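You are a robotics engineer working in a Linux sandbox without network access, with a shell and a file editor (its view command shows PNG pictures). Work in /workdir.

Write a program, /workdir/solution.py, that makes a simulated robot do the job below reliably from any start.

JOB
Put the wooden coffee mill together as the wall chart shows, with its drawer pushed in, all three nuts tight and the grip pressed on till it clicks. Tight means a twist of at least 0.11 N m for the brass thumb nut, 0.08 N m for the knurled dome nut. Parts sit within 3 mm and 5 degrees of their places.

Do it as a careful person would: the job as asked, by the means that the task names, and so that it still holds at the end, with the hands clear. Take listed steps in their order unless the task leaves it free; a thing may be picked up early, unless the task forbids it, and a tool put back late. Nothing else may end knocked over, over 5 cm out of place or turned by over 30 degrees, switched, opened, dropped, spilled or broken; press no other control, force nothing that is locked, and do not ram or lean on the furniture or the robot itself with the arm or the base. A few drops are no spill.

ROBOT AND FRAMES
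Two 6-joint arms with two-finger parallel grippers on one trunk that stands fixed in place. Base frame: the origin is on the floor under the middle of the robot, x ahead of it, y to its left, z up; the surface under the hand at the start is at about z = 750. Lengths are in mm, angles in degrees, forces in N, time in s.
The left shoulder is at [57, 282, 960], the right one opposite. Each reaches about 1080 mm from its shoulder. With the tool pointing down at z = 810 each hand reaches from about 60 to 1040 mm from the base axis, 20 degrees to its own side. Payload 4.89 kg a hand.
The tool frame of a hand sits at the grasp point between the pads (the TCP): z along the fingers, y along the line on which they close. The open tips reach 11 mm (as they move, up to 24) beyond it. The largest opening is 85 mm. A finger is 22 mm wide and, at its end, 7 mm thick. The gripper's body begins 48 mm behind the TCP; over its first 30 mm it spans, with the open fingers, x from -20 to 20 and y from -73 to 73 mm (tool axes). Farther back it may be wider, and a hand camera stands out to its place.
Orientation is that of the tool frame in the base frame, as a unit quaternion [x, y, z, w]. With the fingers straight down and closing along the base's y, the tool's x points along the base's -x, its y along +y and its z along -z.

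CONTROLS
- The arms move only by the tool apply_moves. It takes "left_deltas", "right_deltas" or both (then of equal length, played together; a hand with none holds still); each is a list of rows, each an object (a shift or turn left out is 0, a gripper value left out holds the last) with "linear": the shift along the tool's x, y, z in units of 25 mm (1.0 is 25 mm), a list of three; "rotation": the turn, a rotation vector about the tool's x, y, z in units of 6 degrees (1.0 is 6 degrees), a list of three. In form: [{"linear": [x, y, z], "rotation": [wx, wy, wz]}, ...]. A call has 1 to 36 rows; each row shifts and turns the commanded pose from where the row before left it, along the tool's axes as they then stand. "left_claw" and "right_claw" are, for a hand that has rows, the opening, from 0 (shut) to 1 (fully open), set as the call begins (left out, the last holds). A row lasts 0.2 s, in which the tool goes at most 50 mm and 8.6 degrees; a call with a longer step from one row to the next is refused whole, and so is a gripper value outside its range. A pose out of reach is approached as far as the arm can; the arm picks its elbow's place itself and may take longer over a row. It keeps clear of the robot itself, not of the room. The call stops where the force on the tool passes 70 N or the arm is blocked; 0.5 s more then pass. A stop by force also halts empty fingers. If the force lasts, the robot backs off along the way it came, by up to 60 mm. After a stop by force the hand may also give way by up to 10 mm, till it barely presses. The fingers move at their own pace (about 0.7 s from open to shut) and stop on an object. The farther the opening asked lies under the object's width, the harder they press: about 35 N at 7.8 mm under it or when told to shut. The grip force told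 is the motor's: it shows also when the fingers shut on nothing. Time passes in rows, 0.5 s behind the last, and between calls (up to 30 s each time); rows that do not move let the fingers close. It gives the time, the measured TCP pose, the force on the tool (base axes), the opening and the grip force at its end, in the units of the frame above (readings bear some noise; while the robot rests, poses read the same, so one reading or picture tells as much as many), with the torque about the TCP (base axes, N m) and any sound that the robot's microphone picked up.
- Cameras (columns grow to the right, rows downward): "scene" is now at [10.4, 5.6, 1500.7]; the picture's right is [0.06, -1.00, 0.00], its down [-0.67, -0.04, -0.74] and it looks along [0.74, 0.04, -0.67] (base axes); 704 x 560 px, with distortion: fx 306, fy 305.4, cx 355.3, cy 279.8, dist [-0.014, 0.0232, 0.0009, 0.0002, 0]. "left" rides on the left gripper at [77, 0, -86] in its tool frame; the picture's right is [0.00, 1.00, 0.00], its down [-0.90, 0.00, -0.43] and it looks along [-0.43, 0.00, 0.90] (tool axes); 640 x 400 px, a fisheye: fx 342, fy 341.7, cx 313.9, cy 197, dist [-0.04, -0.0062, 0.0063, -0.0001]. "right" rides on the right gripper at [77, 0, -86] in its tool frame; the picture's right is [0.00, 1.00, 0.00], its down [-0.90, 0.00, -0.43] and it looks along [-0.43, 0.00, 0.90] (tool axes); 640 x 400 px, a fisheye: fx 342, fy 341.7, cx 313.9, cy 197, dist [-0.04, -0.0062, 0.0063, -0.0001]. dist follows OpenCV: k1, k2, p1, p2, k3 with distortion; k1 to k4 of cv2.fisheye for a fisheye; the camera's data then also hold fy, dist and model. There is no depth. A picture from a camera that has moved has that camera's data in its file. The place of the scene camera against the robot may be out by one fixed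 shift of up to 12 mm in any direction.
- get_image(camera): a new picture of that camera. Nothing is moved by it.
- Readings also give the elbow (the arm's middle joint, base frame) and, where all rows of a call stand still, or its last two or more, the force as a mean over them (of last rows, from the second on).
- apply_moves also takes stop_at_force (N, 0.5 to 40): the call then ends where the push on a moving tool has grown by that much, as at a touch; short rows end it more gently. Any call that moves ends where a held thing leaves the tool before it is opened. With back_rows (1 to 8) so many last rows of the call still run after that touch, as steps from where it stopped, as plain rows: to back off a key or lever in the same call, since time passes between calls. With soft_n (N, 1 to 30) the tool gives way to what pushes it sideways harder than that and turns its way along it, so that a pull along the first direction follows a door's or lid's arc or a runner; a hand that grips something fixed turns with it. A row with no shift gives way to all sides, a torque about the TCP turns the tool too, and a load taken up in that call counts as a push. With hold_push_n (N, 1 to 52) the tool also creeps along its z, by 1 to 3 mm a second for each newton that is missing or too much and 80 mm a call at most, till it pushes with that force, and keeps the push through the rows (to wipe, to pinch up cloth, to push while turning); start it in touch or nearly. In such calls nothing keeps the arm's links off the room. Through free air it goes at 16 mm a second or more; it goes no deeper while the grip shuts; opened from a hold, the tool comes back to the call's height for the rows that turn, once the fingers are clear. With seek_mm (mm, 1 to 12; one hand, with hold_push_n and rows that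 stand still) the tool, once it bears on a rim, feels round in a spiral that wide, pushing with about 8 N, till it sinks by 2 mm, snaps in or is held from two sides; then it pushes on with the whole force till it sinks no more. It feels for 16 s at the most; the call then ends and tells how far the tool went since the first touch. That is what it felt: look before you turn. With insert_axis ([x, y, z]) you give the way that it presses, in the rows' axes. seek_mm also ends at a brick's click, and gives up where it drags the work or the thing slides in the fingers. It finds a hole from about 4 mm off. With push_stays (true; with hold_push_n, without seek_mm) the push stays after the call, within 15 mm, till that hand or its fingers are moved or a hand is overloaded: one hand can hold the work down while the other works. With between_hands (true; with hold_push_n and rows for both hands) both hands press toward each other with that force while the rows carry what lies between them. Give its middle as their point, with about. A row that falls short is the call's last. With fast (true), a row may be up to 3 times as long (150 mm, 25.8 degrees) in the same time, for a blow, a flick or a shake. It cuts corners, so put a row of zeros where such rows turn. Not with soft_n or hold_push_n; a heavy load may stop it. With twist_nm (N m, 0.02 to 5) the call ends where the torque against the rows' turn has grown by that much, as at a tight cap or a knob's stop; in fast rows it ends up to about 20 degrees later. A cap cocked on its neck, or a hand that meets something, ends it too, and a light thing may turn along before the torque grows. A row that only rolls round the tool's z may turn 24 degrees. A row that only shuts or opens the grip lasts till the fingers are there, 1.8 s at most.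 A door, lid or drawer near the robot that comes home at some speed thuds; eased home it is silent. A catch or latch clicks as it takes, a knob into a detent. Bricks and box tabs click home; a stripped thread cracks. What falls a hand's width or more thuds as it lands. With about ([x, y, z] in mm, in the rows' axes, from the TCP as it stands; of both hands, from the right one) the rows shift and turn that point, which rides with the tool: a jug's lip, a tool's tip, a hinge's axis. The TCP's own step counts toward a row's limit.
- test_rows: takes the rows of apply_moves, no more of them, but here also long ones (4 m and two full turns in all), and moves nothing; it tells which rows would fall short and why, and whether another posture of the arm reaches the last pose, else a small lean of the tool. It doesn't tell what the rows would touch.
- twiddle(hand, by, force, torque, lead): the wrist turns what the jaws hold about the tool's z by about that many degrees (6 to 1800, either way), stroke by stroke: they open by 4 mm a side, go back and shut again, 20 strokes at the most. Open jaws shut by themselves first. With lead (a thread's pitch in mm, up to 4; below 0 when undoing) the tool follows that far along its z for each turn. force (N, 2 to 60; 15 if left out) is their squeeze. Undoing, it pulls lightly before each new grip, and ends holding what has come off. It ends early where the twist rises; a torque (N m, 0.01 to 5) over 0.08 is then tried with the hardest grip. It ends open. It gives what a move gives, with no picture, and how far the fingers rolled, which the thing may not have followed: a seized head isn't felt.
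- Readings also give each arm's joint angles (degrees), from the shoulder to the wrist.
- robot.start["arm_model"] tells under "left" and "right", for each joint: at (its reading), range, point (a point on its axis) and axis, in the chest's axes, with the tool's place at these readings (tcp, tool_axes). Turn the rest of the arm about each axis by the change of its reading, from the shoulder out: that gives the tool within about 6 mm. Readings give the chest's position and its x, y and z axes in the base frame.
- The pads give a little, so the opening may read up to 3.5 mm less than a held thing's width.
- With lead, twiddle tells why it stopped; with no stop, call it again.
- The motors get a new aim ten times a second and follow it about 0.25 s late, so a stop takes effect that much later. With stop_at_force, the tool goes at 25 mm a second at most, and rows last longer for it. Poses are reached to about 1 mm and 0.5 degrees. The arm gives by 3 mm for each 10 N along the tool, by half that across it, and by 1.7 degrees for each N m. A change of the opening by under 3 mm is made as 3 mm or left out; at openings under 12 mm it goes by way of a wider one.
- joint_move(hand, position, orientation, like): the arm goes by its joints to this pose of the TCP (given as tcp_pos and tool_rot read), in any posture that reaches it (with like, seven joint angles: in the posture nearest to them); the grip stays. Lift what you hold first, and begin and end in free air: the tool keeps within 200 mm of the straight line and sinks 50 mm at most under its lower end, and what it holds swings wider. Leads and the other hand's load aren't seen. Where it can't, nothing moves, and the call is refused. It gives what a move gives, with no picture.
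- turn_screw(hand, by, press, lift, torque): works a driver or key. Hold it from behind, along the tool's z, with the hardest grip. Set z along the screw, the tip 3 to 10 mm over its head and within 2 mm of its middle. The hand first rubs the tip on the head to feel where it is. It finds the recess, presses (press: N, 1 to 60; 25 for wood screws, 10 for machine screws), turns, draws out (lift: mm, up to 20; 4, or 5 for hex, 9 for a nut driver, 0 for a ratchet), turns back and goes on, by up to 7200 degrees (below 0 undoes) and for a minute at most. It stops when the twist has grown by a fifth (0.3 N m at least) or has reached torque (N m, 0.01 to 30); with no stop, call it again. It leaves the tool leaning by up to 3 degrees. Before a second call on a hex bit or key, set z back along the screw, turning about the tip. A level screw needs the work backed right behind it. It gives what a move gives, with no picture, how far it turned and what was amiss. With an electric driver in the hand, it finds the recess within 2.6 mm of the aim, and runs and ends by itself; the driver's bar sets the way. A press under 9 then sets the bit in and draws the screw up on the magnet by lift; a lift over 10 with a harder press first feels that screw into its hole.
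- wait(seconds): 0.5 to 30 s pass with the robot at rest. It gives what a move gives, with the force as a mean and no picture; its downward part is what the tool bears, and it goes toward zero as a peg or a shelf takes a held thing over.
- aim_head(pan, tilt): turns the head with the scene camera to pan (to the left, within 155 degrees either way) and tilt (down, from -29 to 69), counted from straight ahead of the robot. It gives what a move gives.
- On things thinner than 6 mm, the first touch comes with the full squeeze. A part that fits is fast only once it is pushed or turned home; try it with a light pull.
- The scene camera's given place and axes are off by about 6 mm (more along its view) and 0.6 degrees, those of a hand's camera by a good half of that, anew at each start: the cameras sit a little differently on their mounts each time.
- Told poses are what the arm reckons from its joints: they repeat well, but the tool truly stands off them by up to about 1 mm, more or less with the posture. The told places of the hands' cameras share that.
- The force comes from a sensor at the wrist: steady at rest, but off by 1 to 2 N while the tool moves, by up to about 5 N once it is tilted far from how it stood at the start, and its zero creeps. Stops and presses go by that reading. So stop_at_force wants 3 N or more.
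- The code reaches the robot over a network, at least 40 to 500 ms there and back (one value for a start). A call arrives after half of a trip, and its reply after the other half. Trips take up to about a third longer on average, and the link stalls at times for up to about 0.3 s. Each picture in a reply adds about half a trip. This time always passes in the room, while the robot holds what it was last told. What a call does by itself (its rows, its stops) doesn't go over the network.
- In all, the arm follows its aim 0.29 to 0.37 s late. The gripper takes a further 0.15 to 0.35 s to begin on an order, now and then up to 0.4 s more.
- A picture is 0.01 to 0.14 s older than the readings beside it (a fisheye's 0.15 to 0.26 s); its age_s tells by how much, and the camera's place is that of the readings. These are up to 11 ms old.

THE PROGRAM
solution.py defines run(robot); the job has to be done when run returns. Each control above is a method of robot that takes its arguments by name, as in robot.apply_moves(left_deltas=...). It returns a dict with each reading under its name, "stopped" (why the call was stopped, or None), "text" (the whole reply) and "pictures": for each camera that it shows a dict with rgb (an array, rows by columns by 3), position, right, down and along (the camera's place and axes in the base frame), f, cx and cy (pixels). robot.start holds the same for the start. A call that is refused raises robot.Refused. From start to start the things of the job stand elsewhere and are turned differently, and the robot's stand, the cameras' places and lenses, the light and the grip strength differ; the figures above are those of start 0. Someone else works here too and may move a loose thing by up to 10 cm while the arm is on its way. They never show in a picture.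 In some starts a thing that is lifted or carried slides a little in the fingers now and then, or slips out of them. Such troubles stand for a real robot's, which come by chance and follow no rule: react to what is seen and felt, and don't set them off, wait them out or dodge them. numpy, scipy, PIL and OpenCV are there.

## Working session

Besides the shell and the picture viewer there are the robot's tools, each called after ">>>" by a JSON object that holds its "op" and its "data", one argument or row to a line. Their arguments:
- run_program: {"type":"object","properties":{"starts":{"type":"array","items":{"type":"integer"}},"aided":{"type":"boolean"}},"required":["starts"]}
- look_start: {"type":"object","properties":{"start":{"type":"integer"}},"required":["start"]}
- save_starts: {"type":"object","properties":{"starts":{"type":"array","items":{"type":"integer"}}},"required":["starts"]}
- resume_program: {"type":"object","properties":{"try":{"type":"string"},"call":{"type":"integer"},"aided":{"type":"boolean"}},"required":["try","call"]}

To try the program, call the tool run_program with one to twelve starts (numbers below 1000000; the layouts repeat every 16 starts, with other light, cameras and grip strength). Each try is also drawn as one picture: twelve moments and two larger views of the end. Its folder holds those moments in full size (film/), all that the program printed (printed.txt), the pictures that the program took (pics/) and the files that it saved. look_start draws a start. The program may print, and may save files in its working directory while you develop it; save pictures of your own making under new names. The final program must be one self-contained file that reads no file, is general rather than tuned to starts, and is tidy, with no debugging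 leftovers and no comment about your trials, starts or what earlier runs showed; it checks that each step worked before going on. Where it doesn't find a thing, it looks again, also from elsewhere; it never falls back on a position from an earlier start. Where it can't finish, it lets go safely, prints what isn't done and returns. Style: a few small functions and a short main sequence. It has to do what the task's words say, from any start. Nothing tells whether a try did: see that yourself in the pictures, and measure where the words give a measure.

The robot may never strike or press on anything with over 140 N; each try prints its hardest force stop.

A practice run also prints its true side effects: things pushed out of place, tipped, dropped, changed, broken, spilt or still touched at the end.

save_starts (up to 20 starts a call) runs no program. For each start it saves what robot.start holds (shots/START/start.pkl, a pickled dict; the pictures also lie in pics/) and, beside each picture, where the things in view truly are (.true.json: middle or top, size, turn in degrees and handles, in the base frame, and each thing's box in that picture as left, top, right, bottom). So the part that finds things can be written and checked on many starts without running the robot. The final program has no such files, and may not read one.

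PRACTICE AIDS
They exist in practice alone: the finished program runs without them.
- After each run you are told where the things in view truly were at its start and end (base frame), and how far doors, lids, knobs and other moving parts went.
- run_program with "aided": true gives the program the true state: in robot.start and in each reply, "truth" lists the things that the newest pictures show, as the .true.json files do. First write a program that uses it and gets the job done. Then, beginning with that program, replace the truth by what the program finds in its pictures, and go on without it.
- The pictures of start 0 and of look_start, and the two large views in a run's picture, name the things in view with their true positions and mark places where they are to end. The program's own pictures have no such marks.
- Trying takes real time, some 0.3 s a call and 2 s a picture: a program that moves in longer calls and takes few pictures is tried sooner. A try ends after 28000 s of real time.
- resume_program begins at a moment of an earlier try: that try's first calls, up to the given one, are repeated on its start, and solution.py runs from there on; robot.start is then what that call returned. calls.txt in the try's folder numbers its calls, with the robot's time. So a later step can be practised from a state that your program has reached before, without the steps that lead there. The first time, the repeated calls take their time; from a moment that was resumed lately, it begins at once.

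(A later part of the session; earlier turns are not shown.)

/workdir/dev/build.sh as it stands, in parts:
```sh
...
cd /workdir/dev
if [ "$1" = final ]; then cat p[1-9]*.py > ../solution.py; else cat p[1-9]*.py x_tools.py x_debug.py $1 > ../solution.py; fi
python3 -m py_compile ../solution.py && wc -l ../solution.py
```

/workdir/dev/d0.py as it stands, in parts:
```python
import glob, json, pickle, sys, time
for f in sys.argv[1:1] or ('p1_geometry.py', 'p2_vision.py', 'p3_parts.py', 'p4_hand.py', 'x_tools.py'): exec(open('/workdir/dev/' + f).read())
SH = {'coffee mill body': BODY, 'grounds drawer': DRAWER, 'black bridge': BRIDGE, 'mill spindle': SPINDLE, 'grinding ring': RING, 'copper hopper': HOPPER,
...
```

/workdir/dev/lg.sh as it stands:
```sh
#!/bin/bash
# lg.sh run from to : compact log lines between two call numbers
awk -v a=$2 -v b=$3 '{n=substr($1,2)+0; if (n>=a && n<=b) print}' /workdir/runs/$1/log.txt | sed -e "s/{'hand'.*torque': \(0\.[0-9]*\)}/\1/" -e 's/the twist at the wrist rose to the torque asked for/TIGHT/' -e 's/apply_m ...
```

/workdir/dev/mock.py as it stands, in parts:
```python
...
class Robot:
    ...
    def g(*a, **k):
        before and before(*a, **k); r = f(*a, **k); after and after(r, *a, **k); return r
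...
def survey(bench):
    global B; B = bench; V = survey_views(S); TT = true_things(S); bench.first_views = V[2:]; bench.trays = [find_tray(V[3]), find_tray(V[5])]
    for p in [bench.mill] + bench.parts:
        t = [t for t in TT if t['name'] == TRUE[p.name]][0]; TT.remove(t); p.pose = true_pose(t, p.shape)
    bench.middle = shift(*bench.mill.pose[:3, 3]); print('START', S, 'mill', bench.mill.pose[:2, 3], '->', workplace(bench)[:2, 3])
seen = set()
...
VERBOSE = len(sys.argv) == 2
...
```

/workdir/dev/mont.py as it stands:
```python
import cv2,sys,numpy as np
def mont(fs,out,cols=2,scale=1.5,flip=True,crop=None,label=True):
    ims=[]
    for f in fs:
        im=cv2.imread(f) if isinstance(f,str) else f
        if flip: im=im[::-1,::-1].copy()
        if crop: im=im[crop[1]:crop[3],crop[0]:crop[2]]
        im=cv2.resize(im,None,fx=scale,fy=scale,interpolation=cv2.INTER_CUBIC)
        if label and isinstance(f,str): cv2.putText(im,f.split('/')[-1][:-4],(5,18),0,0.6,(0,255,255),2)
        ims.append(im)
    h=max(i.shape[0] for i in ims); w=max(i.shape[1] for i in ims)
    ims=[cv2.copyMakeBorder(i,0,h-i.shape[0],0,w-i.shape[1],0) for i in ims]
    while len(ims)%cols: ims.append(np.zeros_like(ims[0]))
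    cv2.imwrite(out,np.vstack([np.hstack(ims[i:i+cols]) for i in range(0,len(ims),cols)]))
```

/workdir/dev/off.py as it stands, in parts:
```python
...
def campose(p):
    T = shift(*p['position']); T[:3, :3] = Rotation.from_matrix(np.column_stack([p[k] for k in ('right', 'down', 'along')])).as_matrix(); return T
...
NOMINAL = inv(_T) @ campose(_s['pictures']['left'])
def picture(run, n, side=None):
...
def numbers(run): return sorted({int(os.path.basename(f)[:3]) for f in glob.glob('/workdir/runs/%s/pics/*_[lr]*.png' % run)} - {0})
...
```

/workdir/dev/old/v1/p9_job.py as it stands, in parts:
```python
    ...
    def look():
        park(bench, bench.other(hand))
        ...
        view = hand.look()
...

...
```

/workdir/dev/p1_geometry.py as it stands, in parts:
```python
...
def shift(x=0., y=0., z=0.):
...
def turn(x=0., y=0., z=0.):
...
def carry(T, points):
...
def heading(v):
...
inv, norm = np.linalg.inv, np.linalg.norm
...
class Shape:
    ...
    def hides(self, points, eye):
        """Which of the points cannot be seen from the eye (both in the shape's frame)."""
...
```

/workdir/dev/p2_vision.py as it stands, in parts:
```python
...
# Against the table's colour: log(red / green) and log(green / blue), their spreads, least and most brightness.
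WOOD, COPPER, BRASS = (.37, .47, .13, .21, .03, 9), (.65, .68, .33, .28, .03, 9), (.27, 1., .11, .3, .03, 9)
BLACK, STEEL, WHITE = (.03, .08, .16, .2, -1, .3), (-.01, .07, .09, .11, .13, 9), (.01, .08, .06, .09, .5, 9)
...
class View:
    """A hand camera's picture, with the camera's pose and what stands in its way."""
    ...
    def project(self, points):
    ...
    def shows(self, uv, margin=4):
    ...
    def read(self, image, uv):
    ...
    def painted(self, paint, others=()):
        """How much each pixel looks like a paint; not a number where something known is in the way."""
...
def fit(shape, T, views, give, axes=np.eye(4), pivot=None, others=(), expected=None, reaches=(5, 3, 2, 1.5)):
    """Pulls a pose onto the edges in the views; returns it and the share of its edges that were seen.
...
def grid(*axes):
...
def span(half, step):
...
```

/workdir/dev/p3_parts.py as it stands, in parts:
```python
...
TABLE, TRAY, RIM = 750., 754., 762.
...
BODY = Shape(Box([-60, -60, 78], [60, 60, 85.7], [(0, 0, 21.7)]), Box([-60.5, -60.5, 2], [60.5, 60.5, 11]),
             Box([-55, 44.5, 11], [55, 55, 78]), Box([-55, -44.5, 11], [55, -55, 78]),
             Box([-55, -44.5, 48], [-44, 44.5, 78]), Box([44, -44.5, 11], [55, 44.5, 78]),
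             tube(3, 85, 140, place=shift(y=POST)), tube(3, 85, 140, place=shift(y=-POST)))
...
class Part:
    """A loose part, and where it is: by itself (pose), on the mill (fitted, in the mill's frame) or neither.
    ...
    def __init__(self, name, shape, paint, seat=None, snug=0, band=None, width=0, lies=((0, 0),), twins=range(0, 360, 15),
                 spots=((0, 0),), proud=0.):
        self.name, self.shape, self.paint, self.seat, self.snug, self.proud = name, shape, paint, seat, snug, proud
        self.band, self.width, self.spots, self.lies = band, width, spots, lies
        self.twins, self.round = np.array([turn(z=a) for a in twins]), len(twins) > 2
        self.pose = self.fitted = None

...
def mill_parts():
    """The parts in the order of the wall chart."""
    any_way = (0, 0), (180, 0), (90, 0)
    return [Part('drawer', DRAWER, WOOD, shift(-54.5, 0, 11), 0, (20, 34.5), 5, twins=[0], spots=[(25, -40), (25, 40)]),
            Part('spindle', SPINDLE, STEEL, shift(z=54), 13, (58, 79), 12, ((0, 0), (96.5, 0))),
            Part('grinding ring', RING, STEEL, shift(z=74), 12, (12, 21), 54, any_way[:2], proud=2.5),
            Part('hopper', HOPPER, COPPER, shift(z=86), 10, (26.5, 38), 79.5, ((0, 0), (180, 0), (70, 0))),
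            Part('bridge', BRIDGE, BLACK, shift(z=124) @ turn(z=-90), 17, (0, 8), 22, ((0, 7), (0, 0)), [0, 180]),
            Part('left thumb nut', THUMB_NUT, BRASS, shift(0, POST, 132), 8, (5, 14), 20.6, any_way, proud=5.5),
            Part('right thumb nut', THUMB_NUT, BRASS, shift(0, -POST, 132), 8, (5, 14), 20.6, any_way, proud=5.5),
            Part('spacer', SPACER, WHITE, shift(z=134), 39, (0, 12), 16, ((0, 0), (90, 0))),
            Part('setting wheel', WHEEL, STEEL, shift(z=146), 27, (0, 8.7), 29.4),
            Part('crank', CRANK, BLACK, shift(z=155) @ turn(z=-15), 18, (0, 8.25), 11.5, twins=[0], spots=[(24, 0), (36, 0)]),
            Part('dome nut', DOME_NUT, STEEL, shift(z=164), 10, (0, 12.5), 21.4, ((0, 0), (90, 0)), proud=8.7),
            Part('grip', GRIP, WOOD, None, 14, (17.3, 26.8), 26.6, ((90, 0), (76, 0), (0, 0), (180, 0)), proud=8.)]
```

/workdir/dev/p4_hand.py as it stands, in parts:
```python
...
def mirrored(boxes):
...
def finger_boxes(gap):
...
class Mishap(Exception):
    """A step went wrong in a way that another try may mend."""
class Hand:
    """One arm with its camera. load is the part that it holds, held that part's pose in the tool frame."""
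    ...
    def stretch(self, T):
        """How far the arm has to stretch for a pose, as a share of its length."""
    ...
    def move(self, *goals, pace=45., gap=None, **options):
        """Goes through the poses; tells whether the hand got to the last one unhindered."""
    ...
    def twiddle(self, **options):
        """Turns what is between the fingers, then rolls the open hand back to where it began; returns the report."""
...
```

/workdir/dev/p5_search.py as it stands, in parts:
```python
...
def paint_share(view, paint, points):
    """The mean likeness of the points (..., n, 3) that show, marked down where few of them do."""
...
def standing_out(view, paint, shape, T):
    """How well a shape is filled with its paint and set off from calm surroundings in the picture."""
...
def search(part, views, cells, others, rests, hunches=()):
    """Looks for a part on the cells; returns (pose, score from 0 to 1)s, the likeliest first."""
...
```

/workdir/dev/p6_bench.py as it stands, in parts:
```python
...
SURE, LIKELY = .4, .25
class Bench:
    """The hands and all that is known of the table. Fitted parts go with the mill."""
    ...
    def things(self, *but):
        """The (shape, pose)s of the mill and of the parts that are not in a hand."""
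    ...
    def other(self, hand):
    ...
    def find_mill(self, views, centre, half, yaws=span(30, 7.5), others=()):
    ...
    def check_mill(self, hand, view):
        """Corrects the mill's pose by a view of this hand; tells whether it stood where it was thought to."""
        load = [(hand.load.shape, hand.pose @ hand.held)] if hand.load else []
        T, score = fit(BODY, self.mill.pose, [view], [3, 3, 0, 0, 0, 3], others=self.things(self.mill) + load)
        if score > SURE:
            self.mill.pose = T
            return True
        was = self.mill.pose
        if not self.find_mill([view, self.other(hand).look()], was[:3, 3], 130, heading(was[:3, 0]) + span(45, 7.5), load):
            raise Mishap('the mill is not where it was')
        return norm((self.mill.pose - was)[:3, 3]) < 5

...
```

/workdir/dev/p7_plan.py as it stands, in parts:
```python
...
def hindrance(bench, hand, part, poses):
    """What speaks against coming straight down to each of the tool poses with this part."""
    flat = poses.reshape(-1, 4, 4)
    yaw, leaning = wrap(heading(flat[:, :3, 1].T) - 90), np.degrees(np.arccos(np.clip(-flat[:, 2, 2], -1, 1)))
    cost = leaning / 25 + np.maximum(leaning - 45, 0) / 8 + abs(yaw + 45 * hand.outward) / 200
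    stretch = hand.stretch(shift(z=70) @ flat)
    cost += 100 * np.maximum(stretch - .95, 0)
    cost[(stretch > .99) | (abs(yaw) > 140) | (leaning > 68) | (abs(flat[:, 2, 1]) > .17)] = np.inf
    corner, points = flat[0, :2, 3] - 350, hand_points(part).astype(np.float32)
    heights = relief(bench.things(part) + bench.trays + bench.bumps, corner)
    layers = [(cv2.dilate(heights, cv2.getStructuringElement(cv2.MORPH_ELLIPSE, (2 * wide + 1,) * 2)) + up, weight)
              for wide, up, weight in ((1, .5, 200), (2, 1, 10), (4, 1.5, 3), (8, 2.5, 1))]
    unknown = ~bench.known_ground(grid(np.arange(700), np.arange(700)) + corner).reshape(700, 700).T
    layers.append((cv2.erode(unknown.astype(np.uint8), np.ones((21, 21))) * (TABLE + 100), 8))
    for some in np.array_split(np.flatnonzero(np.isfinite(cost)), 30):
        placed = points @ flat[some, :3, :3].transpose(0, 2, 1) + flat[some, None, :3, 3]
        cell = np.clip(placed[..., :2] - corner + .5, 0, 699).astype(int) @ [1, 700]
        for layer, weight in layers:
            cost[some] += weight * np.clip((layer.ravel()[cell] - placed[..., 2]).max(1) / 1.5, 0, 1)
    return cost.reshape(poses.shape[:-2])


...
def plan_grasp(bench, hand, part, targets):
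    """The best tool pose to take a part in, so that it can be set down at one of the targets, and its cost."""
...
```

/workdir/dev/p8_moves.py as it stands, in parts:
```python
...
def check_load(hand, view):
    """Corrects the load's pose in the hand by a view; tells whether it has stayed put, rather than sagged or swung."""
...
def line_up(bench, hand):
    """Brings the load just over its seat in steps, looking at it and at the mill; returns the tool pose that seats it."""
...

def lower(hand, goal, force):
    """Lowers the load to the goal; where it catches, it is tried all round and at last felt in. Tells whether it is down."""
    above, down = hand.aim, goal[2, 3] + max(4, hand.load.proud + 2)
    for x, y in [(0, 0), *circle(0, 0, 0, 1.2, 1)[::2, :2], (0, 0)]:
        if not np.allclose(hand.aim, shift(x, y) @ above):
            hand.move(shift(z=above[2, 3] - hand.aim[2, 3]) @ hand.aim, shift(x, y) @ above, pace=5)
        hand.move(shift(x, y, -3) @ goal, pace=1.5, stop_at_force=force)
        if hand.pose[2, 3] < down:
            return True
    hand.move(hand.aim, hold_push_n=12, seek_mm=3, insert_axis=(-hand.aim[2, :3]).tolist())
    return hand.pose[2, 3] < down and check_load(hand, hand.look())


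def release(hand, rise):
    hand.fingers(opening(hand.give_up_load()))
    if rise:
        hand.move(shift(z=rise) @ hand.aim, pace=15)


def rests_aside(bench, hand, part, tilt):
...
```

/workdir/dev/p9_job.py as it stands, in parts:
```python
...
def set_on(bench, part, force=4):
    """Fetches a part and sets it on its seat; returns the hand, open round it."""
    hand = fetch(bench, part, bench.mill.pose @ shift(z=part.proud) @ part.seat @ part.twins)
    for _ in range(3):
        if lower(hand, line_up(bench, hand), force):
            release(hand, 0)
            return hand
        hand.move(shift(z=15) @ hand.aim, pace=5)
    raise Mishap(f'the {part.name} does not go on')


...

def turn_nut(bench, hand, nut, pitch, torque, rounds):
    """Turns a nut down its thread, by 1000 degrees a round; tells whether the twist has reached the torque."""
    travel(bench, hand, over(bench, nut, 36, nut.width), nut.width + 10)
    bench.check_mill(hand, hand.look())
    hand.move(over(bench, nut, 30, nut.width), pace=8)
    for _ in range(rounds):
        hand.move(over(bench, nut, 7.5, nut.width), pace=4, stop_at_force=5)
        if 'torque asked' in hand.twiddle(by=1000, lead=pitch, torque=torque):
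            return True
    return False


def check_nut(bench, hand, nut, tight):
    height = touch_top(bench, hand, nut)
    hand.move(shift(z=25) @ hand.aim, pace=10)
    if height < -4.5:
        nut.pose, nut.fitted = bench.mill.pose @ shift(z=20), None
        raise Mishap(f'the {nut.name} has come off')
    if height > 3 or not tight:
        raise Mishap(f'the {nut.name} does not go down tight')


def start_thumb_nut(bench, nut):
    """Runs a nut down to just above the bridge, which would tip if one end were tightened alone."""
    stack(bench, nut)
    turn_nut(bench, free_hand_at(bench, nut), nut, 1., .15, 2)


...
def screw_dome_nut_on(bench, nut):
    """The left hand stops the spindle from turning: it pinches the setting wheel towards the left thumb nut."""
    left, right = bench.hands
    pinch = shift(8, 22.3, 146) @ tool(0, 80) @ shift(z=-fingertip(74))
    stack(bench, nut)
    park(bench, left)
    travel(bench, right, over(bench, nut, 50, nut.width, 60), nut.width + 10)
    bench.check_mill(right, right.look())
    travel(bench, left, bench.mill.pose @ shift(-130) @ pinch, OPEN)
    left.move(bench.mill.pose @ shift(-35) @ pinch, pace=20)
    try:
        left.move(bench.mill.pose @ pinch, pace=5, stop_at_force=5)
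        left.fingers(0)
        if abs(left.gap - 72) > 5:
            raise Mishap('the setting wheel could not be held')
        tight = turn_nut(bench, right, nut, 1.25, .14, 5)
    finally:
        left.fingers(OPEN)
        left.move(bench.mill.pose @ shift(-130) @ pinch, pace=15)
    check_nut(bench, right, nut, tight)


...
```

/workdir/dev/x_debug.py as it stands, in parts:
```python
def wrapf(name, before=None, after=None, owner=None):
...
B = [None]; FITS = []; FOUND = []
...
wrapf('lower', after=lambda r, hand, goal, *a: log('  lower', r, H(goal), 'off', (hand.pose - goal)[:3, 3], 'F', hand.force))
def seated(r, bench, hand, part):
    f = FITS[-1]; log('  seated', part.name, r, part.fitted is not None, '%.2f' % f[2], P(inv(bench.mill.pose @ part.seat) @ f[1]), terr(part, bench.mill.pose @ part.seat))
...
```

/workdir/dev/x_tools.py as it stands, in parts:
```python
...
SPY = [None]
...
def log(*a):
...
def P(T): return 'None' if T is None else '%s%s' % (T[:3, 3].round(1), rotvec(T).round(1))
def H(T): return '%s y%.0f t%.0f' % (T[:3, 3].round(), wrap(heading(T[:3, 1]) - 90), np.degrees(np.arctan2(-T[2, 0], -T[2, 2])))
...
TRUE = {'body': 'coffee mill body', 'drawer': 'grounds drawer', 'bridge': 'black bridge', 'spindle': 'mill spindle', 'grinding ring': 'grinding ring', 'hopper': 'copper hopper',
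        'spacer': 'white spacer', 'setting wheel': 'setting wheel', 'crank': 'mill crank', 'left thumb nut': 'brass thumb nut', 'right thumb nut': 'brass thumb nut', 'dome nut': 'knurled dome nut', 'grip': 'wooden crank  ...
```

```bash
cd /workdir/dev; cat > edit.py <<'E'
def sub(f, a, b, n=1):
    s=open('/workdir/dev/'+f).read(); assert s.count(a)>=1, (f,a); open('/workdir/dev/'+f,'w').write(s.replace(a,b) if n==0 else s.replace(a,b,n))
E
python3 - <<'E'
from edit import sub
s=open('p8_moves.py').read()
a=s.index('def lower('); b=s.index('def release(')
s=s[:a]+'''def probe(hand, goal, offsets, force):
    """Lowers the load at one offset from the goal after the other; yields how far above the goal it comes to rest."""
    above = hand.aim
    for x, y in offsets:
        if not np.allclose(hand.aim, shift(x, y) @ above):
            hand.move(shift(z=above[2, 3] - hand.aim[2, 3]) @ hand.aim, shift(x, y) @ above, pace=5)
        hand.move(shift(x, y, -3) @ goal, pace=1.5, stop_at_force=force)
        yield hand.pose[2, 3] - goal[2, 3]


def all_round(radius, count):
    return [radius * turn(z=360 * k / count)[:2, 0] for k in range(count)]


def lower(hand, goal, force):
    """Lowers the load to the goal; where it catches, it is tried all round and at last felt in. Tells whether it is down."""
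    down = max(4, hand.load.proud + 2)
    if any(height < down for height in probe(hand, goal, [(0, 0), *all_round(1.2, 5), (0, 0)], force)):
        return True
    hand.move(hand.aim, hold_push_n=12, seek_mm=3, insert_axis=(-hand.aim[2, :3]).tolist())
    return hand.pose[2, 3] < goal[2, 3] + down and check_load(hand, hand.look())


def find_thread(hand, goal, force):
    """A nut sinks only a little onto its thread, so it is first set down off centre for comparison."""
    highest = -np.inf
    for height in probe(hand, goal, [5 * goal[:2, 1], (0, 0), *all_round(1.7, 6), *all_round(3.2, 10)], force):
        if height < highest - .7:
            return True
        highest = max(highest, height)
    return False


'''+s[b:]
open('p8_moves.py','w').write(s)
sub('p9_job.py', "if lower(hand, line_up(bench, hand), force):", "if (find_thread if part.pitch else lower)(hand, line_up(bench, hand), force):")
sub('p3_parts.py', "spots=((0, 0),), proud=0.):", "spots=((0, 0),), proud=0., pitch=0.):")
sub('p3_parts.py', "self.band, self.width, self.spots, self.lies = band, width, spots, lies", "self.band, self.width, self.spots, self.lies, self.pitch = band, width, spots, lies, pitch")
sub('p3_parts.py', "any_way, proud=5.5)", "any_way, proud=5.5, pitch=1.)", 0)
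sub('p3_parts.py', "proud=8.7)", "proud=8.7, pitch=1.25)")
sub('p9_job.py', "def turn_nut(bench, hand, nut, pitch, torque, rounds):", "def turn_nut(bench, hand, nut, torque, rounds):")
sub('p9_job.py', """        if 'torque asked' in hand.twiddle(by=1000, lead=pitch, torque=torque):
            return True
""", """        report = hand.twiddle(by=1000, lead=nut.pitch, torque=torque)
        if 'hold nothing' in report:
            nut.pose = nut.fitted = None
            raise Mishap(f'the {nut.name} has come off')
        if 'torque asked' in report:
            return True
""")
sub('p9_job.py', "nut, 1., .15,", "nut, .15,", 0)
sub('p9_job.py', "nut, 1.25, .14,", "nut, .14,")
sub('p9_job.py', """    if height < -4.5:
        nut.pose, nut.fitted = bench.mill.pose @ shift(z=20), None
        raise Mishap(f'the {nut.name} has come off')
""", "")
sub('p7_plan.py', "(abs(flat[:, 2, 1]) > .17)", "(abs(flat[:, 2, 1]) > .52)")
sub('p7_plan.py', "+ abs(yaw + 45 * hand.outward) / 200", "+ abs(yaw + 45 * hand.outward) / 200 + 30 * flat[:, 2, 1] ** 2")
sub('x_debug.py', "def seated(", "wrapf('find_thread', after=lambda r, hand, goal, *a: log('  thread', r, H(goal), 'off', (hand.pose - goal)[:3, 3], 'F', hand.force))\ndef seated(")
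E
cat > x_exp.py <<'E'
_ft = find_thread
def find_thread(hand, goal, force):
    above = hand.aim
    offs = [(x, 0) for x in range(-5, 6)] + [(0, y) for y in range(-5, 6)]
    for o, h in zip(offs, probe(hand, goal, offs, force)):
        log('   probe', o, '%.2f' % h, (hand.pose - goal)[:2, 3], hand.force)
    hand.move(shift(z=above[2, 3] - hand.aim[2, 3]) @ hand.aim, above, pace=5)
    v = hand.look(); check_load(hand, v); B[0].check_mill(hand, v)
    log([(t['name'], t['centre'], t['tilt']) for t in SPY[0].truth if t['name'] in TRUE.values()])
    return _ft(hand, goal, force)
E
echo "021_start61 316" > resume.txt; ./build.sh "x_exp.py x_resume.py"
```

```text
1459 ../solution.py
```

>>> {"op": "resume_program", "data": {
  "try": "021_start61",
  "call": 316,
  "aided": true
}}

```text
start 61: the program ran to its end; ended at 1420 s after 164 calls; force stops 0; side effects: none; picture: runs/022_start61/film.png
truly, at the start (base frame, mm): coffee mill body middle [790.0, 70.0, 820.0], turned -90.0 degrees; grounds drawer middle [819.0, 281.0, 773.0], turned -90.0 degrees; black bridge middle [794.0, 187.0, 765.0], turned 0.0 degrees; mill spindle middle [827.0, -165.0, 813.0], turned -90.0 degrees; grinding ring middle [899.0, -161.0, 764.0], turned -90.0 degrees; copper hopper middle [887.0, -63.0, 773.0], turned -90.0 degrees; white spacer middle [715.0, -39.0, 760.0], turned -113.0 degrees; setting wheel middle [765.0, -45.0, 758.0], turned -90.0 degrees; mill crank middle [814.0, -73.0, 765.0], turned -90.0 degrees; brass thumb nut middle [724.0, 309.0, 761.0], turned -90.0 degrees; brass thumb nut middle [724.0, 257.0, 761.0], turned -90.0 degrees; knurled dome nut middle [765.0, -159.0, 764.0], turned -90.0 degrees; wooden crank grip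 middle [732.0, -112.0, 767.0], turned -29.0 degrees; bar spoon middle [725.0, -360.0, 754.0], turned 88.0 degrees; blue ice cream ball middle [813.0, -270.0, 779.0], turned -10.0 degrees; green ice cream ball middle [831.0, -239.0, 779.0], turned -50.0 degrees
truly, at the end (base frame, mm): coffee mill body middle [682.0, 70.0, 820.0], turned -90.0 degrees; grounds drawer middle [661.0, 69.0, 781.0], turned -90.0 degrees; black bridge middle [683.0, 70.0, 878.0], turned -90.0 degrees; mill spindle middle [683.0, 70.0, 863.0], turned -172.0 degrees; grinding ring middle [683.0, 70.0, 834.0], turned -61.0 degrees; copper hopper middle [683.0, 70.0, 855.0], turned -76.0 degrees; white spacer middle [683.0, 70.0, 890.0], turned 141.0 degrees; setting wheel middle [683.0, 70.0, 900.0], turned 168.0 degrees; mill crank middle [683.0, 36.0, 915.0], turned -90.0 degrees; brass thumb nut middle [682.0, 119.0, 889.0], turned -69.0 degrees; brass thumb nut middle [682.0, 21.0, 889.0], turned -174.0 degrees; knurled dome nut middle [683.0, 70.0, 924.0], turned 153.0 degrees; wooden crank grip middle [683.0, 1.0, 927.0], turned -137.0 degrees; bar spoon middle [725.0, -360.0, 754.0], turned 88.0 degrees; blue ice cream ball middle [813.0, -270.0, 779.0], turned -10.0 degrees; green ice cream ball middle [831.0, -239.0, 779.0], turned -50.0 degrees
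Mishap: the mill is not where it was
The coffee mill is put together.
```

```bash
cd /workdir; dev/lg.sh 022_start61 316 600 200 | grep -v "touch$" 
```

```text
#316 t0 STEP screw_dome_nut_on dome nut wall 1087
#316 t0 plan dome nut right 2.2 [ 764. -160. 781.] y60 t0 tips [0. 0. 3.]
#319 t948 find dome nut True need 0.25 [0.58, 0.5, 0.38, 0.37] [ 765. -158.9 754. ][0. 0. 0.] ERR [0. 0.1 0. ] (true z754.0 yaw -90.0 tilt 0)
#319 t948 plan dome nut right 2.1 [ 765. -159. 781.] y75 t0 tips [0. 0. 3.]
#326 t962 load dome nut True [0.75, 0.65] shift [-0. 0.7 -0.1] turn [-0. 0. 0.] gap 21.5 ERR [ 0.6 0.5 -0.2] (true z939.0 yaw -120.0 tilt 0)
#326 t962 mill True 0.72 moved [0.9 0.3] [682.1 70. 750. ][ 0. 0. -0.3] ERR [0.1 0. 1. ] (true z750.0 yaw -90.0 tilt 0)
#328 t965 load dome nut True [0.78, 0.75] shift [-0.1 0.1 0.1] turn [ 0. -0. 0.] gap 21.5 ERR [0.2 0.2 0.1] (true z932.0 yaw -120.0 tilt 0)
#328 t965 mill True 0.64 moved [-0.7 0. ] [681.4 70.1 750. ][ 0. 0. -0.3] ERR [-0.6 0.1 1. ] (true z750.0 yaw -90.0 tilt 0)
#330 t967 load dome nut True [0.77, 0.77] shift [-0.1 0. 0.1] turn [ 0. 0. -0.] gap 21.5 ERR [ 0. 0.3 -0.1] (true z930.0 yaw -120.0 tilt 0)
#330 t967 mill True 0.73 moved [0.3 0.1] [681.7 70.2 750. ][ 0. 0. -0.3] ERR [-0.3 0.2 1. ] (true z750.0 yaw -90.0 tilt 0)
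#333 t973 probe (-5, 0) 8.81 [-5. 0.3] [-0.1 -0.8 1. ]
#335 t977 probe (-4, 0) 8.91 [-3.8 -0.7] [-0.1 -0.4 1. ]
#337 t980 probe (-3, 0) 8.61 [-1.6 0.8] [-0.8 -0.2 1.1]
#339 t984 probe (-2, 0) 8.61 [-1.3 0.2] [-0.5 0.1 0.9]
#341 t988 probe (-1, 0) 7.81 [-0.3 -0.8] [ 0.3 -0.2 0.2]
#343 t992 probe (0, 0) 9.11 [0.8 0.5] [-0.1 -0.4 0.7]
#345 t995 probe (1, 0) 8.71 [0.8 0.4] [-0.4 -0.1 0.8]
#347 t999 probe (2, 0) 9.01 [ 3.1 -0.4] [-0.1 -0.5 1.2]
#349 t1002 probe (3, 0) 9.01 [3.9 0.9] [-0.6 -0.5 1. ]
#351 t1006 probe (4, 0) 9.01 [ 4.1 -0.1] [0.1 0.1 0.6]
#353 t1009 probe (5, 0) 8.81 [ 5.4 -0. ] [-0.1 -0.1 0.7]
#355 t1013 probe (0, -5) 9.11 [ 0.6 -5.2] [-0.2 -0.1 0.7]
#357 t1017 probe (0, -4) 8.81 [ 0.7 -3.4] [-0.5 -0.2 1.2]
#359 t1020 probe (0, -3) 7.91 [ 0.4 -2.4] [-0.8 0. 0.4]
#361 t1024 probe (0, -2) 7.61 [ 0.6 -2.1] [-0.1 0. 0.7]
#363 t1028 probe (0, -1) 7.61 [ 1.5 -0.8] [-0.3 -0.4 0.6]
#365 t1032 probe (0, 0) 8.71 [ 0.3 -0. ] [ 0.2 -0.2 0.7]
#367 t1035 probe (0, 1) 9.01 [0.2 1.3] [-0.3 -0.5 1.1]
#369 t1039 probe (0, 2) 8.91 [1. 2.4] [ 0. -0.4 0.8]
#371 t1042 probe (0, 3) 8.81 [0.8 3.4] [-0.6 -0.2 1.2]
#373 t1046 probe (0, 4) 8.71 [0.4 3.7] [-0.4 -0.1 1.2]
#375 t1050 probe (0, 5) 8.81 [0.6 5.1] [-0.1 -0.4 1.2]
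#377 t1051 load dome nut True [0.64, 0.65] shift [-0.3 -0.2 -0.3] turn [-0. 0.1 0. ] gap 21.2 ERR [-0.5 -0.2 0.2] (true z927.0 yaw -113.0 tilt 1)
#377 t1051 mill True 0.70 moved [-1.1 -0.2] [680.5 70. 750. ][ 0. 0. -0.2] ERR [-1.5 -0. 1. ] (true z750.0 yaw -90.0 tilt 0)
#377 t1051 [('coffee mill body', [682.0, 70.0, 820.0], 0), ('grounds drawer', [661.0, 69.0, 781.0], 0), ('black bridge', [683.0, 69.0, 878.0], 0), ('mill spindle', [683.0, 69.0, 864.0], 1), ('grinding
#381 t1060 thread True [681. 70. 942.] y45 t0 off [ 0.9 -0.1 7.7] F [-0.2 0. -1.9]
#384 t1063 mill True 0.74 moved [ 1.3 -0.2] [681.8 69.8 750. ][ 0. 0. -0.3] ERR [-0.2 -0.2 1. ] (true z750.0 yaw -90.0 tilt 0)
#384 t1063 seated dome nut True True 0.89 [-0. -2. 11.6][-1.9 1.6 0. ] ERR [-2.1 -0.2 -8. ] (true z922.0 yaw -113.0 tilt 1)
#386 t1065 mill True 0.78 moved [ 0.3 -0.6] [682.1 69.1 750. ][0. 0. 0.4] ERR [ 0.1 -0.9 1. ] (true z750.0 yaw -90.0 tilt 0)
#393 t1084 mill True 0.48 moved [-1.3 -0.2] [680.8 68.9 750. ][ 0. 0. -0.1] ERR [-1.2 -1.1 1. ] (true z750.0 yaw -90.0 tilt 0)
#396 t1156 twiddle 0.14 [682.7 72.9 943. ] F [-0.2 -0.4 0.3] | fingers rolled: 1000.0 / strokes: 7
#399 t1226 twiddle 0.14 [682.7 72.1 942.4] F [-0.5 -0.8 0.5] | fingers rolled: 1000.0 / strokes: 7
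#402 t1258 twiddle 0.14 [682.7 72.7 946.1] F [-0.2 -1.2 0.3] | fingers rolled: 209.0 / strokes: 4 / stopped: TIGHT
#408 t1271 touch dome nut 0.4
#409 t1273 STEP point_crank crank wall 1987
#415 t1284 mill True 0.74 moved [2.2 0.1] [683. 69.1 750. ][ 0. 0. -0.3] ERR [ 1. -0.9 1. ] (true z750.0 yaw -90.0 tilt 0)
#424 t1306 mill True 0.70 moved [0. 0.5] [683. 69.5 750. ][ 0. 0. -0.5] ERR [ 1. -0.5 1. ] (true z750.0 yaw -90.0 tilt 0)
#424 t1306 STEP press_grip_on grip wall 2029
#424 t1306 plan grip right 8.0 [ 744. -120. 783.] y-31 t-29 tips [ 4.8 0. 19.2]
#427 t1316 find grip True need 0.25 [0.73, 0.63, 0.63, 0.53] [ 717.4 -103. 768. ][ 24.5 90.2 -23.4] ERR [-0.4 0.7 0.2] (true z754.0 yaw -29.0 tilt 91)
#427 t1316 plan grip right 7.9 [ 745. -119. 782.] y-30 t-33 tips [ 4.8 0. 19.3]
#434 t1330 load grip True [0.69, 0.68] shift [-0.5 0.5 -0.4] turn [ 0. -0.1 -0. ] gap 26.8 ERR [0.6 0. 0.7] (true z960.0 yaw 163.0 tilt 2)
#435 t1330 find_mill False [0.15, 0.14, 0.13] [683. 69.5 750. ][ 0. 0. -0.5] ERR [ 1. -0.5 1. ] (true z750.0 yaw -90.0 tilt 0)
#435 t1330 MISHAP the mill is not where it was | last fit 0.34
#439 t1339 load grip True [0.74, 0.74] shift [0. 0. 0.1] turn [-0. -0.2 0. ] gap 26.8 ERR [0.1 0.6 0.7] (true z764.0 yaw -136.0 tilt 2)
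#445 t1350 find grip True need 0.4 [0.59, 0.58, 0.47, 0.44] [ 599.5 -170.7 750. ][0. 0. 0.] ERR [-1.5 -1.7 0.5] (true z750.0 yaw -136.0 tilt 0)
#445 t1350 plan grip right 1.8 [ 599. -171. 787.] y45 t0 tips [ 0. 0. 12.9]
#448 t1356 find grip True need 0.25 [0.56, 0.5, 0.48, 0.36] [ 600.4 -169.3 750. ][0. 0. 0.] ERR [-0.6 -0.3 0.5] (true z750.0 yaw -136.0 tilt 0)
#448 t1356 plan grip right 1.7 [ 600. -169. 787.] y45 t0 tips [ 0. 0. 12.9]
#455 t1370 load grip True [0.66, 0.66] shift [0. 0. 0.1] turn [ 0. -0.3 0. ] gap 26.8 ERR [-0. 0.7 0.2] (true z945.0 yaw -136.0 tilt 2)
#455 t1370 mill True 0.68 moved [-0.8 -0.1] [682.2 69.4 750. ][ 0. 0. -0.5] ERR [ 0.2 -0.6 1. ] (true z750.0 yaw -90.0 tilt 0)
#457 t1373 load grip True [0.66, 0.6] shift [ 0.2 -0.1 -0.1] turn [-0. -0.2 -0. ] gap 26.8 ERR [ 0.3 -0.3 0.4] (true z934.0 yaw -137.0 tilt 2)
#457 t1373 mill True 0.66 moved [ 0.3 -0.1] [682.5 69.3 750. ][ 0. 0. -0.6] ERR [ 0.5 -0.7 1. ] (true z750.0 yaw -90.0 tilt 0)
#459 t1375 load grip True [0.67, 0.59] shift [ 0.1 -0.1 -0.3] turn [ 0. -0.1 0. ] gap 26.8 ERR [-0.2 -0.1 -0.5] (true z931.0 yaw -137.0 tilt 2)
#459 t1375 mill True 0.65 moved [-0.3 0.1] [682.3 69.4 750. ][ 0. 0. -0.6] ERR [ 0.3 -0.6 1. ] (true z750.0 yaw -90.0 tilt 0)
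#461 t1381 lower True [682. -0. 947.] y44 t-0 off [ 0.5 -0.2 0.2] F [ 0. -1.5 6.3]
#465 t1391 touch grip 0.5
#466 t1394 {'hold_push_n': 15} [682.8 -0.8 966.3] F [-0.2 -4.2 16. ] | heard: snap
#467 t1395 STEP point_crank crank wall 2170
#470 t1399 mill True 0.69 moved [ 0.9 -0.2] [683.2 69.2 750. ][ 0. 0. -0.4] ERR [ 1.2 -0.8 1. ] (true z750.0 yaw -90.0 tilt 0)
#470 t1399 STEP slide_drawer_in drawer wall 2175
#475 t1409 mill True 0.70 moved [-0.1 -2. ] [683.1 67.2 750. ][ 0. 0. -0.2] ERR [ 1.1 -2.8 1. ] (true z750.0 yaw -90.0 tilt 0)
#475 t1409 gap 1.1 0.61 ERR [ 0.3 -1.8 -0.8] (true z762.0 yaw -90.0 tilt 0)
#480 t1420 END wall 2193
```

```bash
cd /workdir; ls runs/022_start61/pics | tail -22 | tr '\n' ' '; grep -c get_image runs/022_start61/calls.txt; sed -n '432,437p' runs/022_start61/calls.txt; wc -l runs/022_start61/calls.txt; python3 - <<'E'
import sys,glob; sys.path.insert(0,'/workdir/dev')
from mont import mont
import os
run='022_start61'
calls=[int(l.split()[0]) for l in open('/workdir/runs/%s/calls.txt'%run) if 'get_image' in l]
fs=sorted(glob.glob('/workdir/runs/%s/pics/*_[lr]*.png'%run))
print(len(calls),len(fs),calls[-12:])
k=len(calls)-calls.index(434)
mont([fs[-k],fs[-k+1]],'/tmp/a.png',scale=1.2,flip=False)
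E
```

```text
476_right.json 476_right.png 483_right.json 483_right.png 484_left.json 484_left.png 488_right.json 488_right.png 494_right.json 494_right.png 497_right.json 497_right.png 505_right.json 505_right.png 507_right.json 507_right.png 509_right.json 509_right.png 520_right.json 520_right.png 525_left.json 525_left.png 85
432 1326.7 s apply_moves
433 1330.4 s apply_moves
434 1330.8 s get_image
435 1331.6 s get_image
436 1334.3 s apply_moves
437 1337.1 s apply_moves
480 runs/022_start61/calls.txt
85 22 [424, 427, 434, 435, 439, 445, 448, 455, 457, 459, 470, 475]
```

View /tmp/a.png

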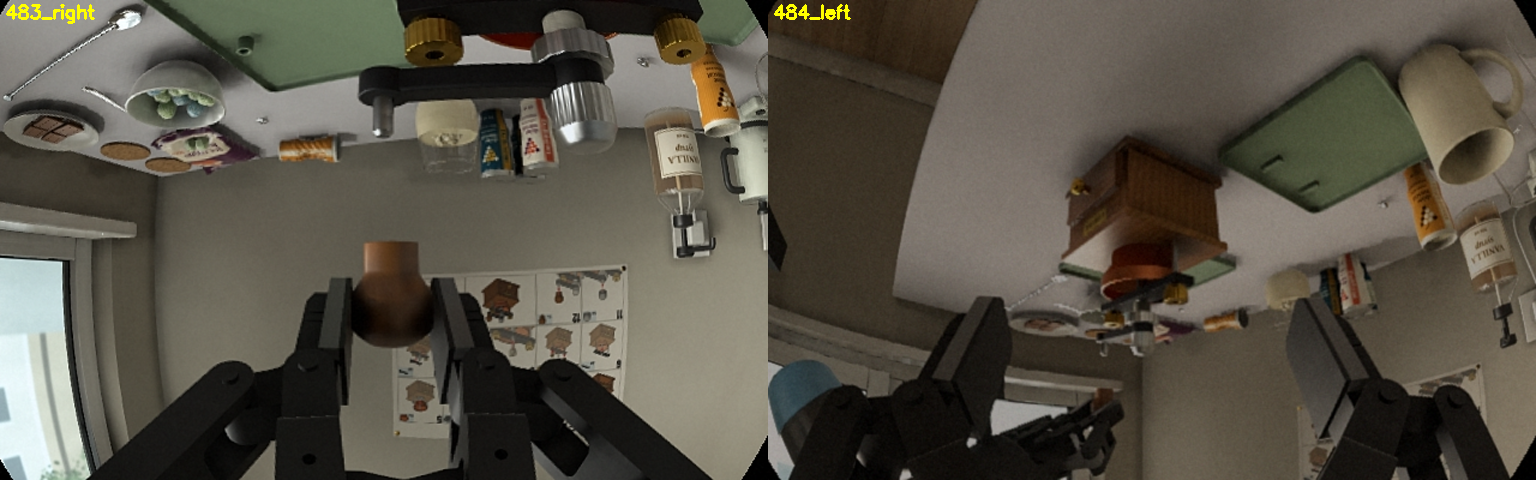

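```bash
cd /tmp; cat > t1.py <<'E'
exec(open('/workdir/dev/off.py').read())
st = pickle.load(open('/workdir/runs/022_start61/s424.pkl', 'rb'))
p = picture('022_start61', 484); h = Hand.__new__(Hand); h.__dict__.update(st['hands'][0]); h.pose = campose(p) @ inv(NOMINAL)
v = View(p, h.pose @ h.mount, h.white, [(mirrored(finger_boxes(85)), h.pose)])
parts = mill_parts(); M = st['mill']; others = [(q.shape, M @ f) for q, (a, f, s) in zip(parts, st['parts']) if f is not None]
mill = Part('body', BODY, WOOD, twins=[0])
for o in ([], others):
    T, s = fit(BODY, M, [v], [3, 3, 0, 0, 0, 3], others=o); paint = v.painted(WOOD, o)
    print(P(T), s, standing_out(v, paint, BODY, T), paint_share(v, paint, carry(T, BODY.core)))
print([(P(T), round(s, 2)) for T, s in search(mill, [v], grid(span(130, 5), span(130, 5), [TABLE]) + [*M[:2, 3], 0], [], [turn(z=a) for a in span(45, 7.5)])])
uv = v.project(carry(M, BODY.core)).astype(int); c = np.log(v.colour[uv[:, 1], uv[:, 0]] + .03); print(np.median(c[:, 0] - c[:, 1]), np.median(c[:, 1] - c[:, 2]), np.median(v.colour[uv[:, 1], uv[:, 0]], 0), h.white)
E
python3 t1.py
```

```text
[681.3  67.3 750. ][ 0.   0.  -0.7] 0.620300355949881 0.16733782638718425 0.22120239734649658
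[681.2  67.3 750. ][ 0.   0.  -0.7] 0.7614233270988974 0.05941992777978336 0.15777836243311563
[('[674.6  71.4 750. ][  0.    0.  -14.4]', np.float64(0.16)), ('[715.6  48.4 750. ][ 0.   0.  28.3]', np.float64(0.16)), ('[726.2  37.2 750. ][ 0.   0.  31.4]', np.float64(0.16)), ('None', 0.0)]
0.45634913 0.71745414 [0.3 0.2 0.1] [133. 124. 114.]
```

```bash
cd /tmp; cat > t2.py <<'E'
exec(open('/workdir/dev/off.py').read())
np.set_printoptions(precision=2)
for run in sorted(os.listdir('/workdir/runs')):
    if run[:3] not in ('020', '021'): continue
    ss = sorted(glob.glob('/workdir/runs/%s/s*.pkl' % run))
    if len(ss) < 3: continue
    st = pickle.load(open(ss[-1], 'rb')); M = st['mill']; out = []
    for n in numbers(run)[12::3]:
        p = picture(run, n); h = Hand.__new__(Hand); h.__dict__.update(st['hands'][p['side'] == 'right']); h.pose = campose(p) @ inv(NOMINAL)
        v = View(p, h.pose @ h.mount, h.white, [])
        pts = carry(M, BODY.core); uv = v.project(pts); ok = v.shows(uv) & ~mirrored(finger_boxes(60)).hides(carry(inv(h.pose), pts), carry(inv(h.pose), v.eye))
        if ok.sum() < 15: continue
        uv = uv[ok].astype(int); c = np.log(v.colour[uv[:, 1], uv[:, 0]] + .03); out.append([np.median(c[:, 0] - c[:, 1]), np.median(c[:, 1] - c[:, 2])])
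    print(run, len(out), np.percentile(out, [10, 50, 90], 0).T.ravel())
E
python3 t2.py; head -30 /workdir/dev/d2.py
```

```text
020_start35 23 [0.09 0.36 0.38 0.14 0.48 0.51]
020_start38 18 [0.28 0.35 0.38 0.31 0.43 0.5 ]
020_start40 17 [0.34 0.37 0.39 0.43 0.53 0.56]
020_start44 24 [0.22 0.36 0.38 0.29 0.46 0.5 ]
021_start48 23 [0.33 0.39 0.4  0.37 0.49 0.55]
021_start55 14 [0.33 0.4  0.4  0.35 0.53 0.56]
021_start61 24 [0.33 0.38 0.39 0.38 0.5  0.52]
exec(open('d0.py').read()); exec(open('p5_search.py').read())
class Part:
    def __init__(s, name, shape, paint, yaws=(0,), tilts=(0,), lift=0):
        s.name, s.shape, s.paint, s.round = name, shape, paint, len(yaws) == 1
        s.rests = []
        for tilt in tilts:
            for yaw in (yaws if tilt % 180 == 0 else range(0, 360, 20)):
                T = turn(z=yaw) @ turn(y=tilt) @ shift(*-shape.middle)
                s.rests.append(shift(z=lift - carry(T, shape.hull)[:, 2].min()) @ T)
    def give(s, T):
        if s.round and lean(T) < 5: return [4, 4, 0, 0, 0, 0]
        return [4, 4, 0, 0, 0, 8] if not s.round else [4, 4, 1, 6, 6, 8]
PARTS = [Part('grounds drawer', DRAWER, WOOD, range(-180, 180, 10)), Part('copper hopper', HOPPER, COPPER), Part('wooden crank grip', GRIP, WOOD, tilts=(0, 76, 90)), 
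         Part('black bridge', BRIDGE, BLACK, range(-90, 90, 10), lift=7), Part('mill crank', CRANK, BLACK, range(-180, 180, 10)), 
         Part('brass thumb nut', THUMB_NUT, BRASS), Part('brass thumb nut', THUMB_NUT, BRASS), Part('grinding ring', RING, STEEL), Part('mill spindle', SPINDLE, STEEL),
         Part('setting wheel', WHEEL, STEEL), Part('knurled dome nut', DOME_NUT, STEEL), Part('white spacer', SPACER, WHITE)]
body = Part('coffee mill body', BODY, WOOD, range(-28, 29, 7))
for s in map(int, sys.argv[1:]):
    V = survey(s); TT = true_things(s); t0 = time.time()
    def rep(p, T, sc):
        if T is None: return '%s NONE' % p.name
        t = min([t for t in TT if t['name'] == p.name], key=lambda t: norm(carry(T, p.shape.middle) - t['centre']))
        e = carry(T, p.shape.middle) - t['centre']; a = norm(rotvec(inv(true_pose(t)) @ T)) if not p.round else np.degrees(np.arccos(np.clip(T[:3, 2] @ true_pose(t)[:3, 2], -1, 1)))
        return '!!%s %.0f/%.0f %.2f' % (p.name.split()[-2][:4] + p.name.split()[-1], norm(e), a, sc) if norm(e) > 5 or a > 10 else '%2.0f/%2.0f' % (100 * sc, 100 * max(b for a, b in search.found if a is None or norm(carry(a, p.shape.middle) - t['centre']) > 12 and p.shape is not THUMB_NUT))
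    mill, sc = search(body, V[:2], grid(span(250, 5), span(400, 5), [TABLE]) + [750, 0, 0], [], body.rests); out = [rep(body, mill, sc)]; t1 = time.time()
    mill, sc = search(body, V[2:], grid(span(40, 4), span(40, 4), [0]) + mill[:3, 3], [], body.rests); out.append(rep(body, mill, sc))
    trays = [find_tray(V[3]), find_tray(V[5])]
    def ground(c):
        z = np.full(len(c), TABLE)
        for T, h in trays: z[(abs(carry(inv(T), np.c_[c, z])[:, :2]) < h).all(1)] = TRAY
```

```bash
cd /workdir/dev; python3 - <<'E'
from edit import sub
sub('p8_moves.py', """    highest = -np.inf
    for height in probe(hand, goal, [5 * goal[:2, 1], (0, 0), *all_round(1.7, 6), *all_round(3.2, 10)], force):
        if height < highest - .7:
            return True
        highest = max(highest, height)
    return False
""", """    heights = []
    for height in probe(hand, goal, [5 * goal[:2, 1], (0, 0), *all_round(1.7, 6), *all_round(3.2, 11)], force):
        if heights and height < np.median(heights) - .7:
            return True
        heights.append(height)
    return False
""")
sub('p2_vision.py', "(.37, .47, .13, .21, .03, 9)", "(.39, .53, .14, .27, .03, 9)")
sub('p6_bench.py', """        T, score = fit(BODY, self.mill.pose, [view], [3, 3, 0, 0, 0, 3], others=self.things(self.mill) + load)
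        if score > SURE:
            self.mill.pose = T
            return True
        was = self.mill.pose
        if not self.find_mill([view, self.other(hand).look()], was[:3, 3], 130, heading(was[:3, 0]) + span(45, 7.5), load):
            raise Mishap('the mill is not where it was')
""", """        was, give, others = self.mill.pose, [3, 3, 0, 0, 0, 3], self.things(self.mill) + load
        T, score = fit(BODY, was, [view], give, others=others)
        if score > SURE:
            self.mill.pose = T
            return True
        second = self.other(hand).look()
        if fit(BODY, was, [second], give, others=others)[1] > SURE:
            return True
        if not self.find_mill([view, second], was[:3, 3], 130, heading(was[:3, 0]) + span(45, 7.5), load):
            raise Mishap('the mill is not where it was')
""")
sub('p7_plan.py', """    stretch = hand.stretch(shift(z=70) @ flat)
    cost += 100 * np.maximum(stretch - .95, 0)
""", """    stretch, gaze = hand.stretch(shift(z=70) @ flat), flat[:, 2, :3] @ hand.mount[:3, 2]
    cost += 100 * np.maximum(stretch - .95, 0) + 12 * np.maximum(gaze + .45, 0)
""")
E
cd /tmp; (python3 /workdir/dev/mock.py 0 1 2 3 4 5 6 7 > m1.txt 2>&1 &  python3 /workdir/dev/mock.py 8 9 10 11 12 13 14 15 > m2.txt 2>&1; wait); cat m1.txt m2.txt | grep -v "put together\|grinding ring\|sim \|aside" | cut -c1-150
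cat > t3.py <<'E'
import sys
src = open('/workdir/dev/mock.py').read().split('VERBOSE = len')[0]
exec(src); VERBOSE = True
R = Robot(11); bench = Bench(R); survey(bench); g = bench.parts[-1]
for x in (585, 591, 595, 600):
    g.pose = shift(x, 19, 763.3) @ turn(81.2, 65.7, -75.9); seen.clear()
    plan_grasp(bench, bench.right, g, rests_aside(bench, bench.right, g, 90))
E
python3 t3.py
```

```text
START 0 mill [790. 120.] -> [681.9 120.2]
Mishap: the left thumb nut does not go on
Mishap: the left thumb nut does not go on
Mishap: the left thumb nut does not go on
Mishap: the left thumb nut does not go on
Mishap: the left thumb nut does not go on
Mishap: the left thumb nut does not go on
Not done: giving up on the left thumb nut
START 1 mill [840. -30.] -> [731.4 -30.6]
Mishap: the left thumb nut does not go on
Mishap: the left thumb nut does not go on
Mishap: the left thumb nut does not go on
Mishap: the left thumb nut does not go on
Mishap: the left thumb nut does not go on
Mishap: the left thumb nut does not go on
Not done: giving up on the left thumb nut
START 2 mill [790.  70.] -> [682.4  69.8]
Mishap: the left thumb nut does not go on
Mishap: the left thumb nut does not go on
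Mishap: the left thumb nut does not go on
Mishap: the left thumb nut does not go on
Mishap: the left thumb nut does not go on
Mishap: the left thumb nut does not go on
Not done: giving up on the left thumb nut
START 3 mill [790.  70.] -> [681.   69.6]
Mishap: the left thumb nut does not go on
Mishap: the left thumb nut does not go on
Mishap: the left thumb nut does not go on
Mishap: the left thumb nut does not go on
Mishap: the left thumb nut does not go on
Mishap: the left thumb nut does not go on
Not done: giving up on the left thumb nut
START 4 mill [790. -30.] -> [682.6 -29.6]
Mishap: the left thumb nut does not go on
Mishap: the left thumb nut does not go on
Mishap: the left thumb nut does not go on
Mishap: the left thumb nut does not go on
Mishap: the left thumb nut does not go on
Mishap: the left thumb nut does not go on
Not done: giving up on the left thumb nut
START 5 mill [790. -30.] -> [679.8 -30.7]
Mishap: the left thumb nut does not go on
Mishap: the left thumb nut does not go on
Mishap: the left thumb nut does not go on
Mishap: the left thumb nut does not go on
Mishap: the left thumb nut does not go on
Mishap: the left thumb nut does not go on
Not done: giving up on the left thumb nut
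START 6 mill [790. -80.] -> [681.4 -75.2]
Mishap: the left thumb nut does not go on
Mishap: the left thumb nut does not go on
Mishap: the left thumb nut does not go on
Mishap: the left thumb nut does not go on
Mishap: the left thumb nut does not go on
Mishap: the left thumb nut does not go on
Not done: giving up on the left thumb nut
START 7 mill [787. -30.] -> [681.8 -29.8]
Mishap: the left thumb nut does not go on
Mishap: the left thumb nut does not go on
Mishap: the left thumb nut does not go on
Mishap: the left thumb nut does not go on
Mishap: the left thumb nut does not go on
Mishap: the left thumb nut does not go on
Not done: giving up on the left thumb nut
START 8 mill [854.  16.] -> [731.   19.6]
Mishap: the left thumb nut does not go on
Mishap: the left thumb nut does not go on
Mishap: the left thumb nut does not go on
Mishap: the left thumb nut does not go on
Mishap: the left thumb nut does not go on
Mishap: the left thumb nut does not go on
Not done: giving up on the left thumb nut
START 9 mill [740. 120.] -> [621.6 119.1]
Mishap: the left thumb nut does not go on
Mishap: the left thumb nut does not go on
Mishap: the left thumb nut does not go on
Mishap: the left thumb nut does not go on
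Mishap: the left thumb nut does not go on
Mishap: the left thumb nut does not go on
Not done: giving up on the left thumb nut
START 10 mill [740. 120.] -> [631.  120.3]
Mishap: the left thumb nut does not go on
Mishap: the left thumb nut does not go on
Mishap: the left thumb nut does not go on
Mishap: the left thumb nut does not go on
Mishap: the left thumb nut does not go on
Mishap: the left thumb nut does not go on
Not done: giving up on the left thumb nut
START 11 mill [690.  20.] -> [575.5  16.4]
Mishap: the left thumb nut does not go on
Mishap: the left thumb nut does not go on
Mishap: the left thumb nut does not go on
Mishap: the left thumb nut does not go on
Mishap: the left thumb nut does not go on
Mishap: the left thumb nut does not go on
Not done: giving up on the left thumb nut
START 12 mill [845.  75.] -> [730.4  68.9]
Mishap: the left thumb nut does not go on
Mishap: the left thumb nut does not go on
Mishap: the left thumb nut does not go on
Mishap: the left thumb nut does not go on
Mishap: the left thumb nut does not go on
Mishap: the left thumb nut does not go on
Not done: giving up on the left thumb nut
START 13 mill [790.  70.] -> [680.8  70. ]
Mishap: the left thumb nut does not go on
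Mishap: the left thumb nut does not go on
Mishap: the left thumb nut does not go on
Mishap: the left thumb nut does not go on
Mishap: the left thumb nut does not go on
Mishap: the left thumb nut does not go on
Not done: giving up on the left thumb nut
START 14 mill [790. -37.] -> [682.  -30.9]
Mishap: the left thumb nut does not go on
Mishap: the left thumb nut does not go on
Mishap: the left thumb nut does not go on
Mishap: the left thumb nut does not go on
Mishap: the left thumb nut does not go on
Mishap: the left thumb nut does not go on
Not done: giving up on the left thumb nut
START 15 mill [842. -72.] -> [721.5 -81. ]
Mishap: the left thumb nut does not go on
Mishap: the left thumb nut does not go on
Mishap: the left thumb nut does not go on
Mishap: the left thumb nut does not go on
Mishap: the left thumb nut does not go on
Mishap: the left thumb nut does not go on
Not done: giving up on the left thumb nutTraceback (most recent call last):
  File "/tmp/t3.py", line 4, in <module>
    R = Robot(11); bench = Bench(R); survey(bench); g = bench.parts[-1]
                                     ~~~~~~^^^^^^^
  File "<string>", line 44, in survey
NameError: name 'S' is not defined
```

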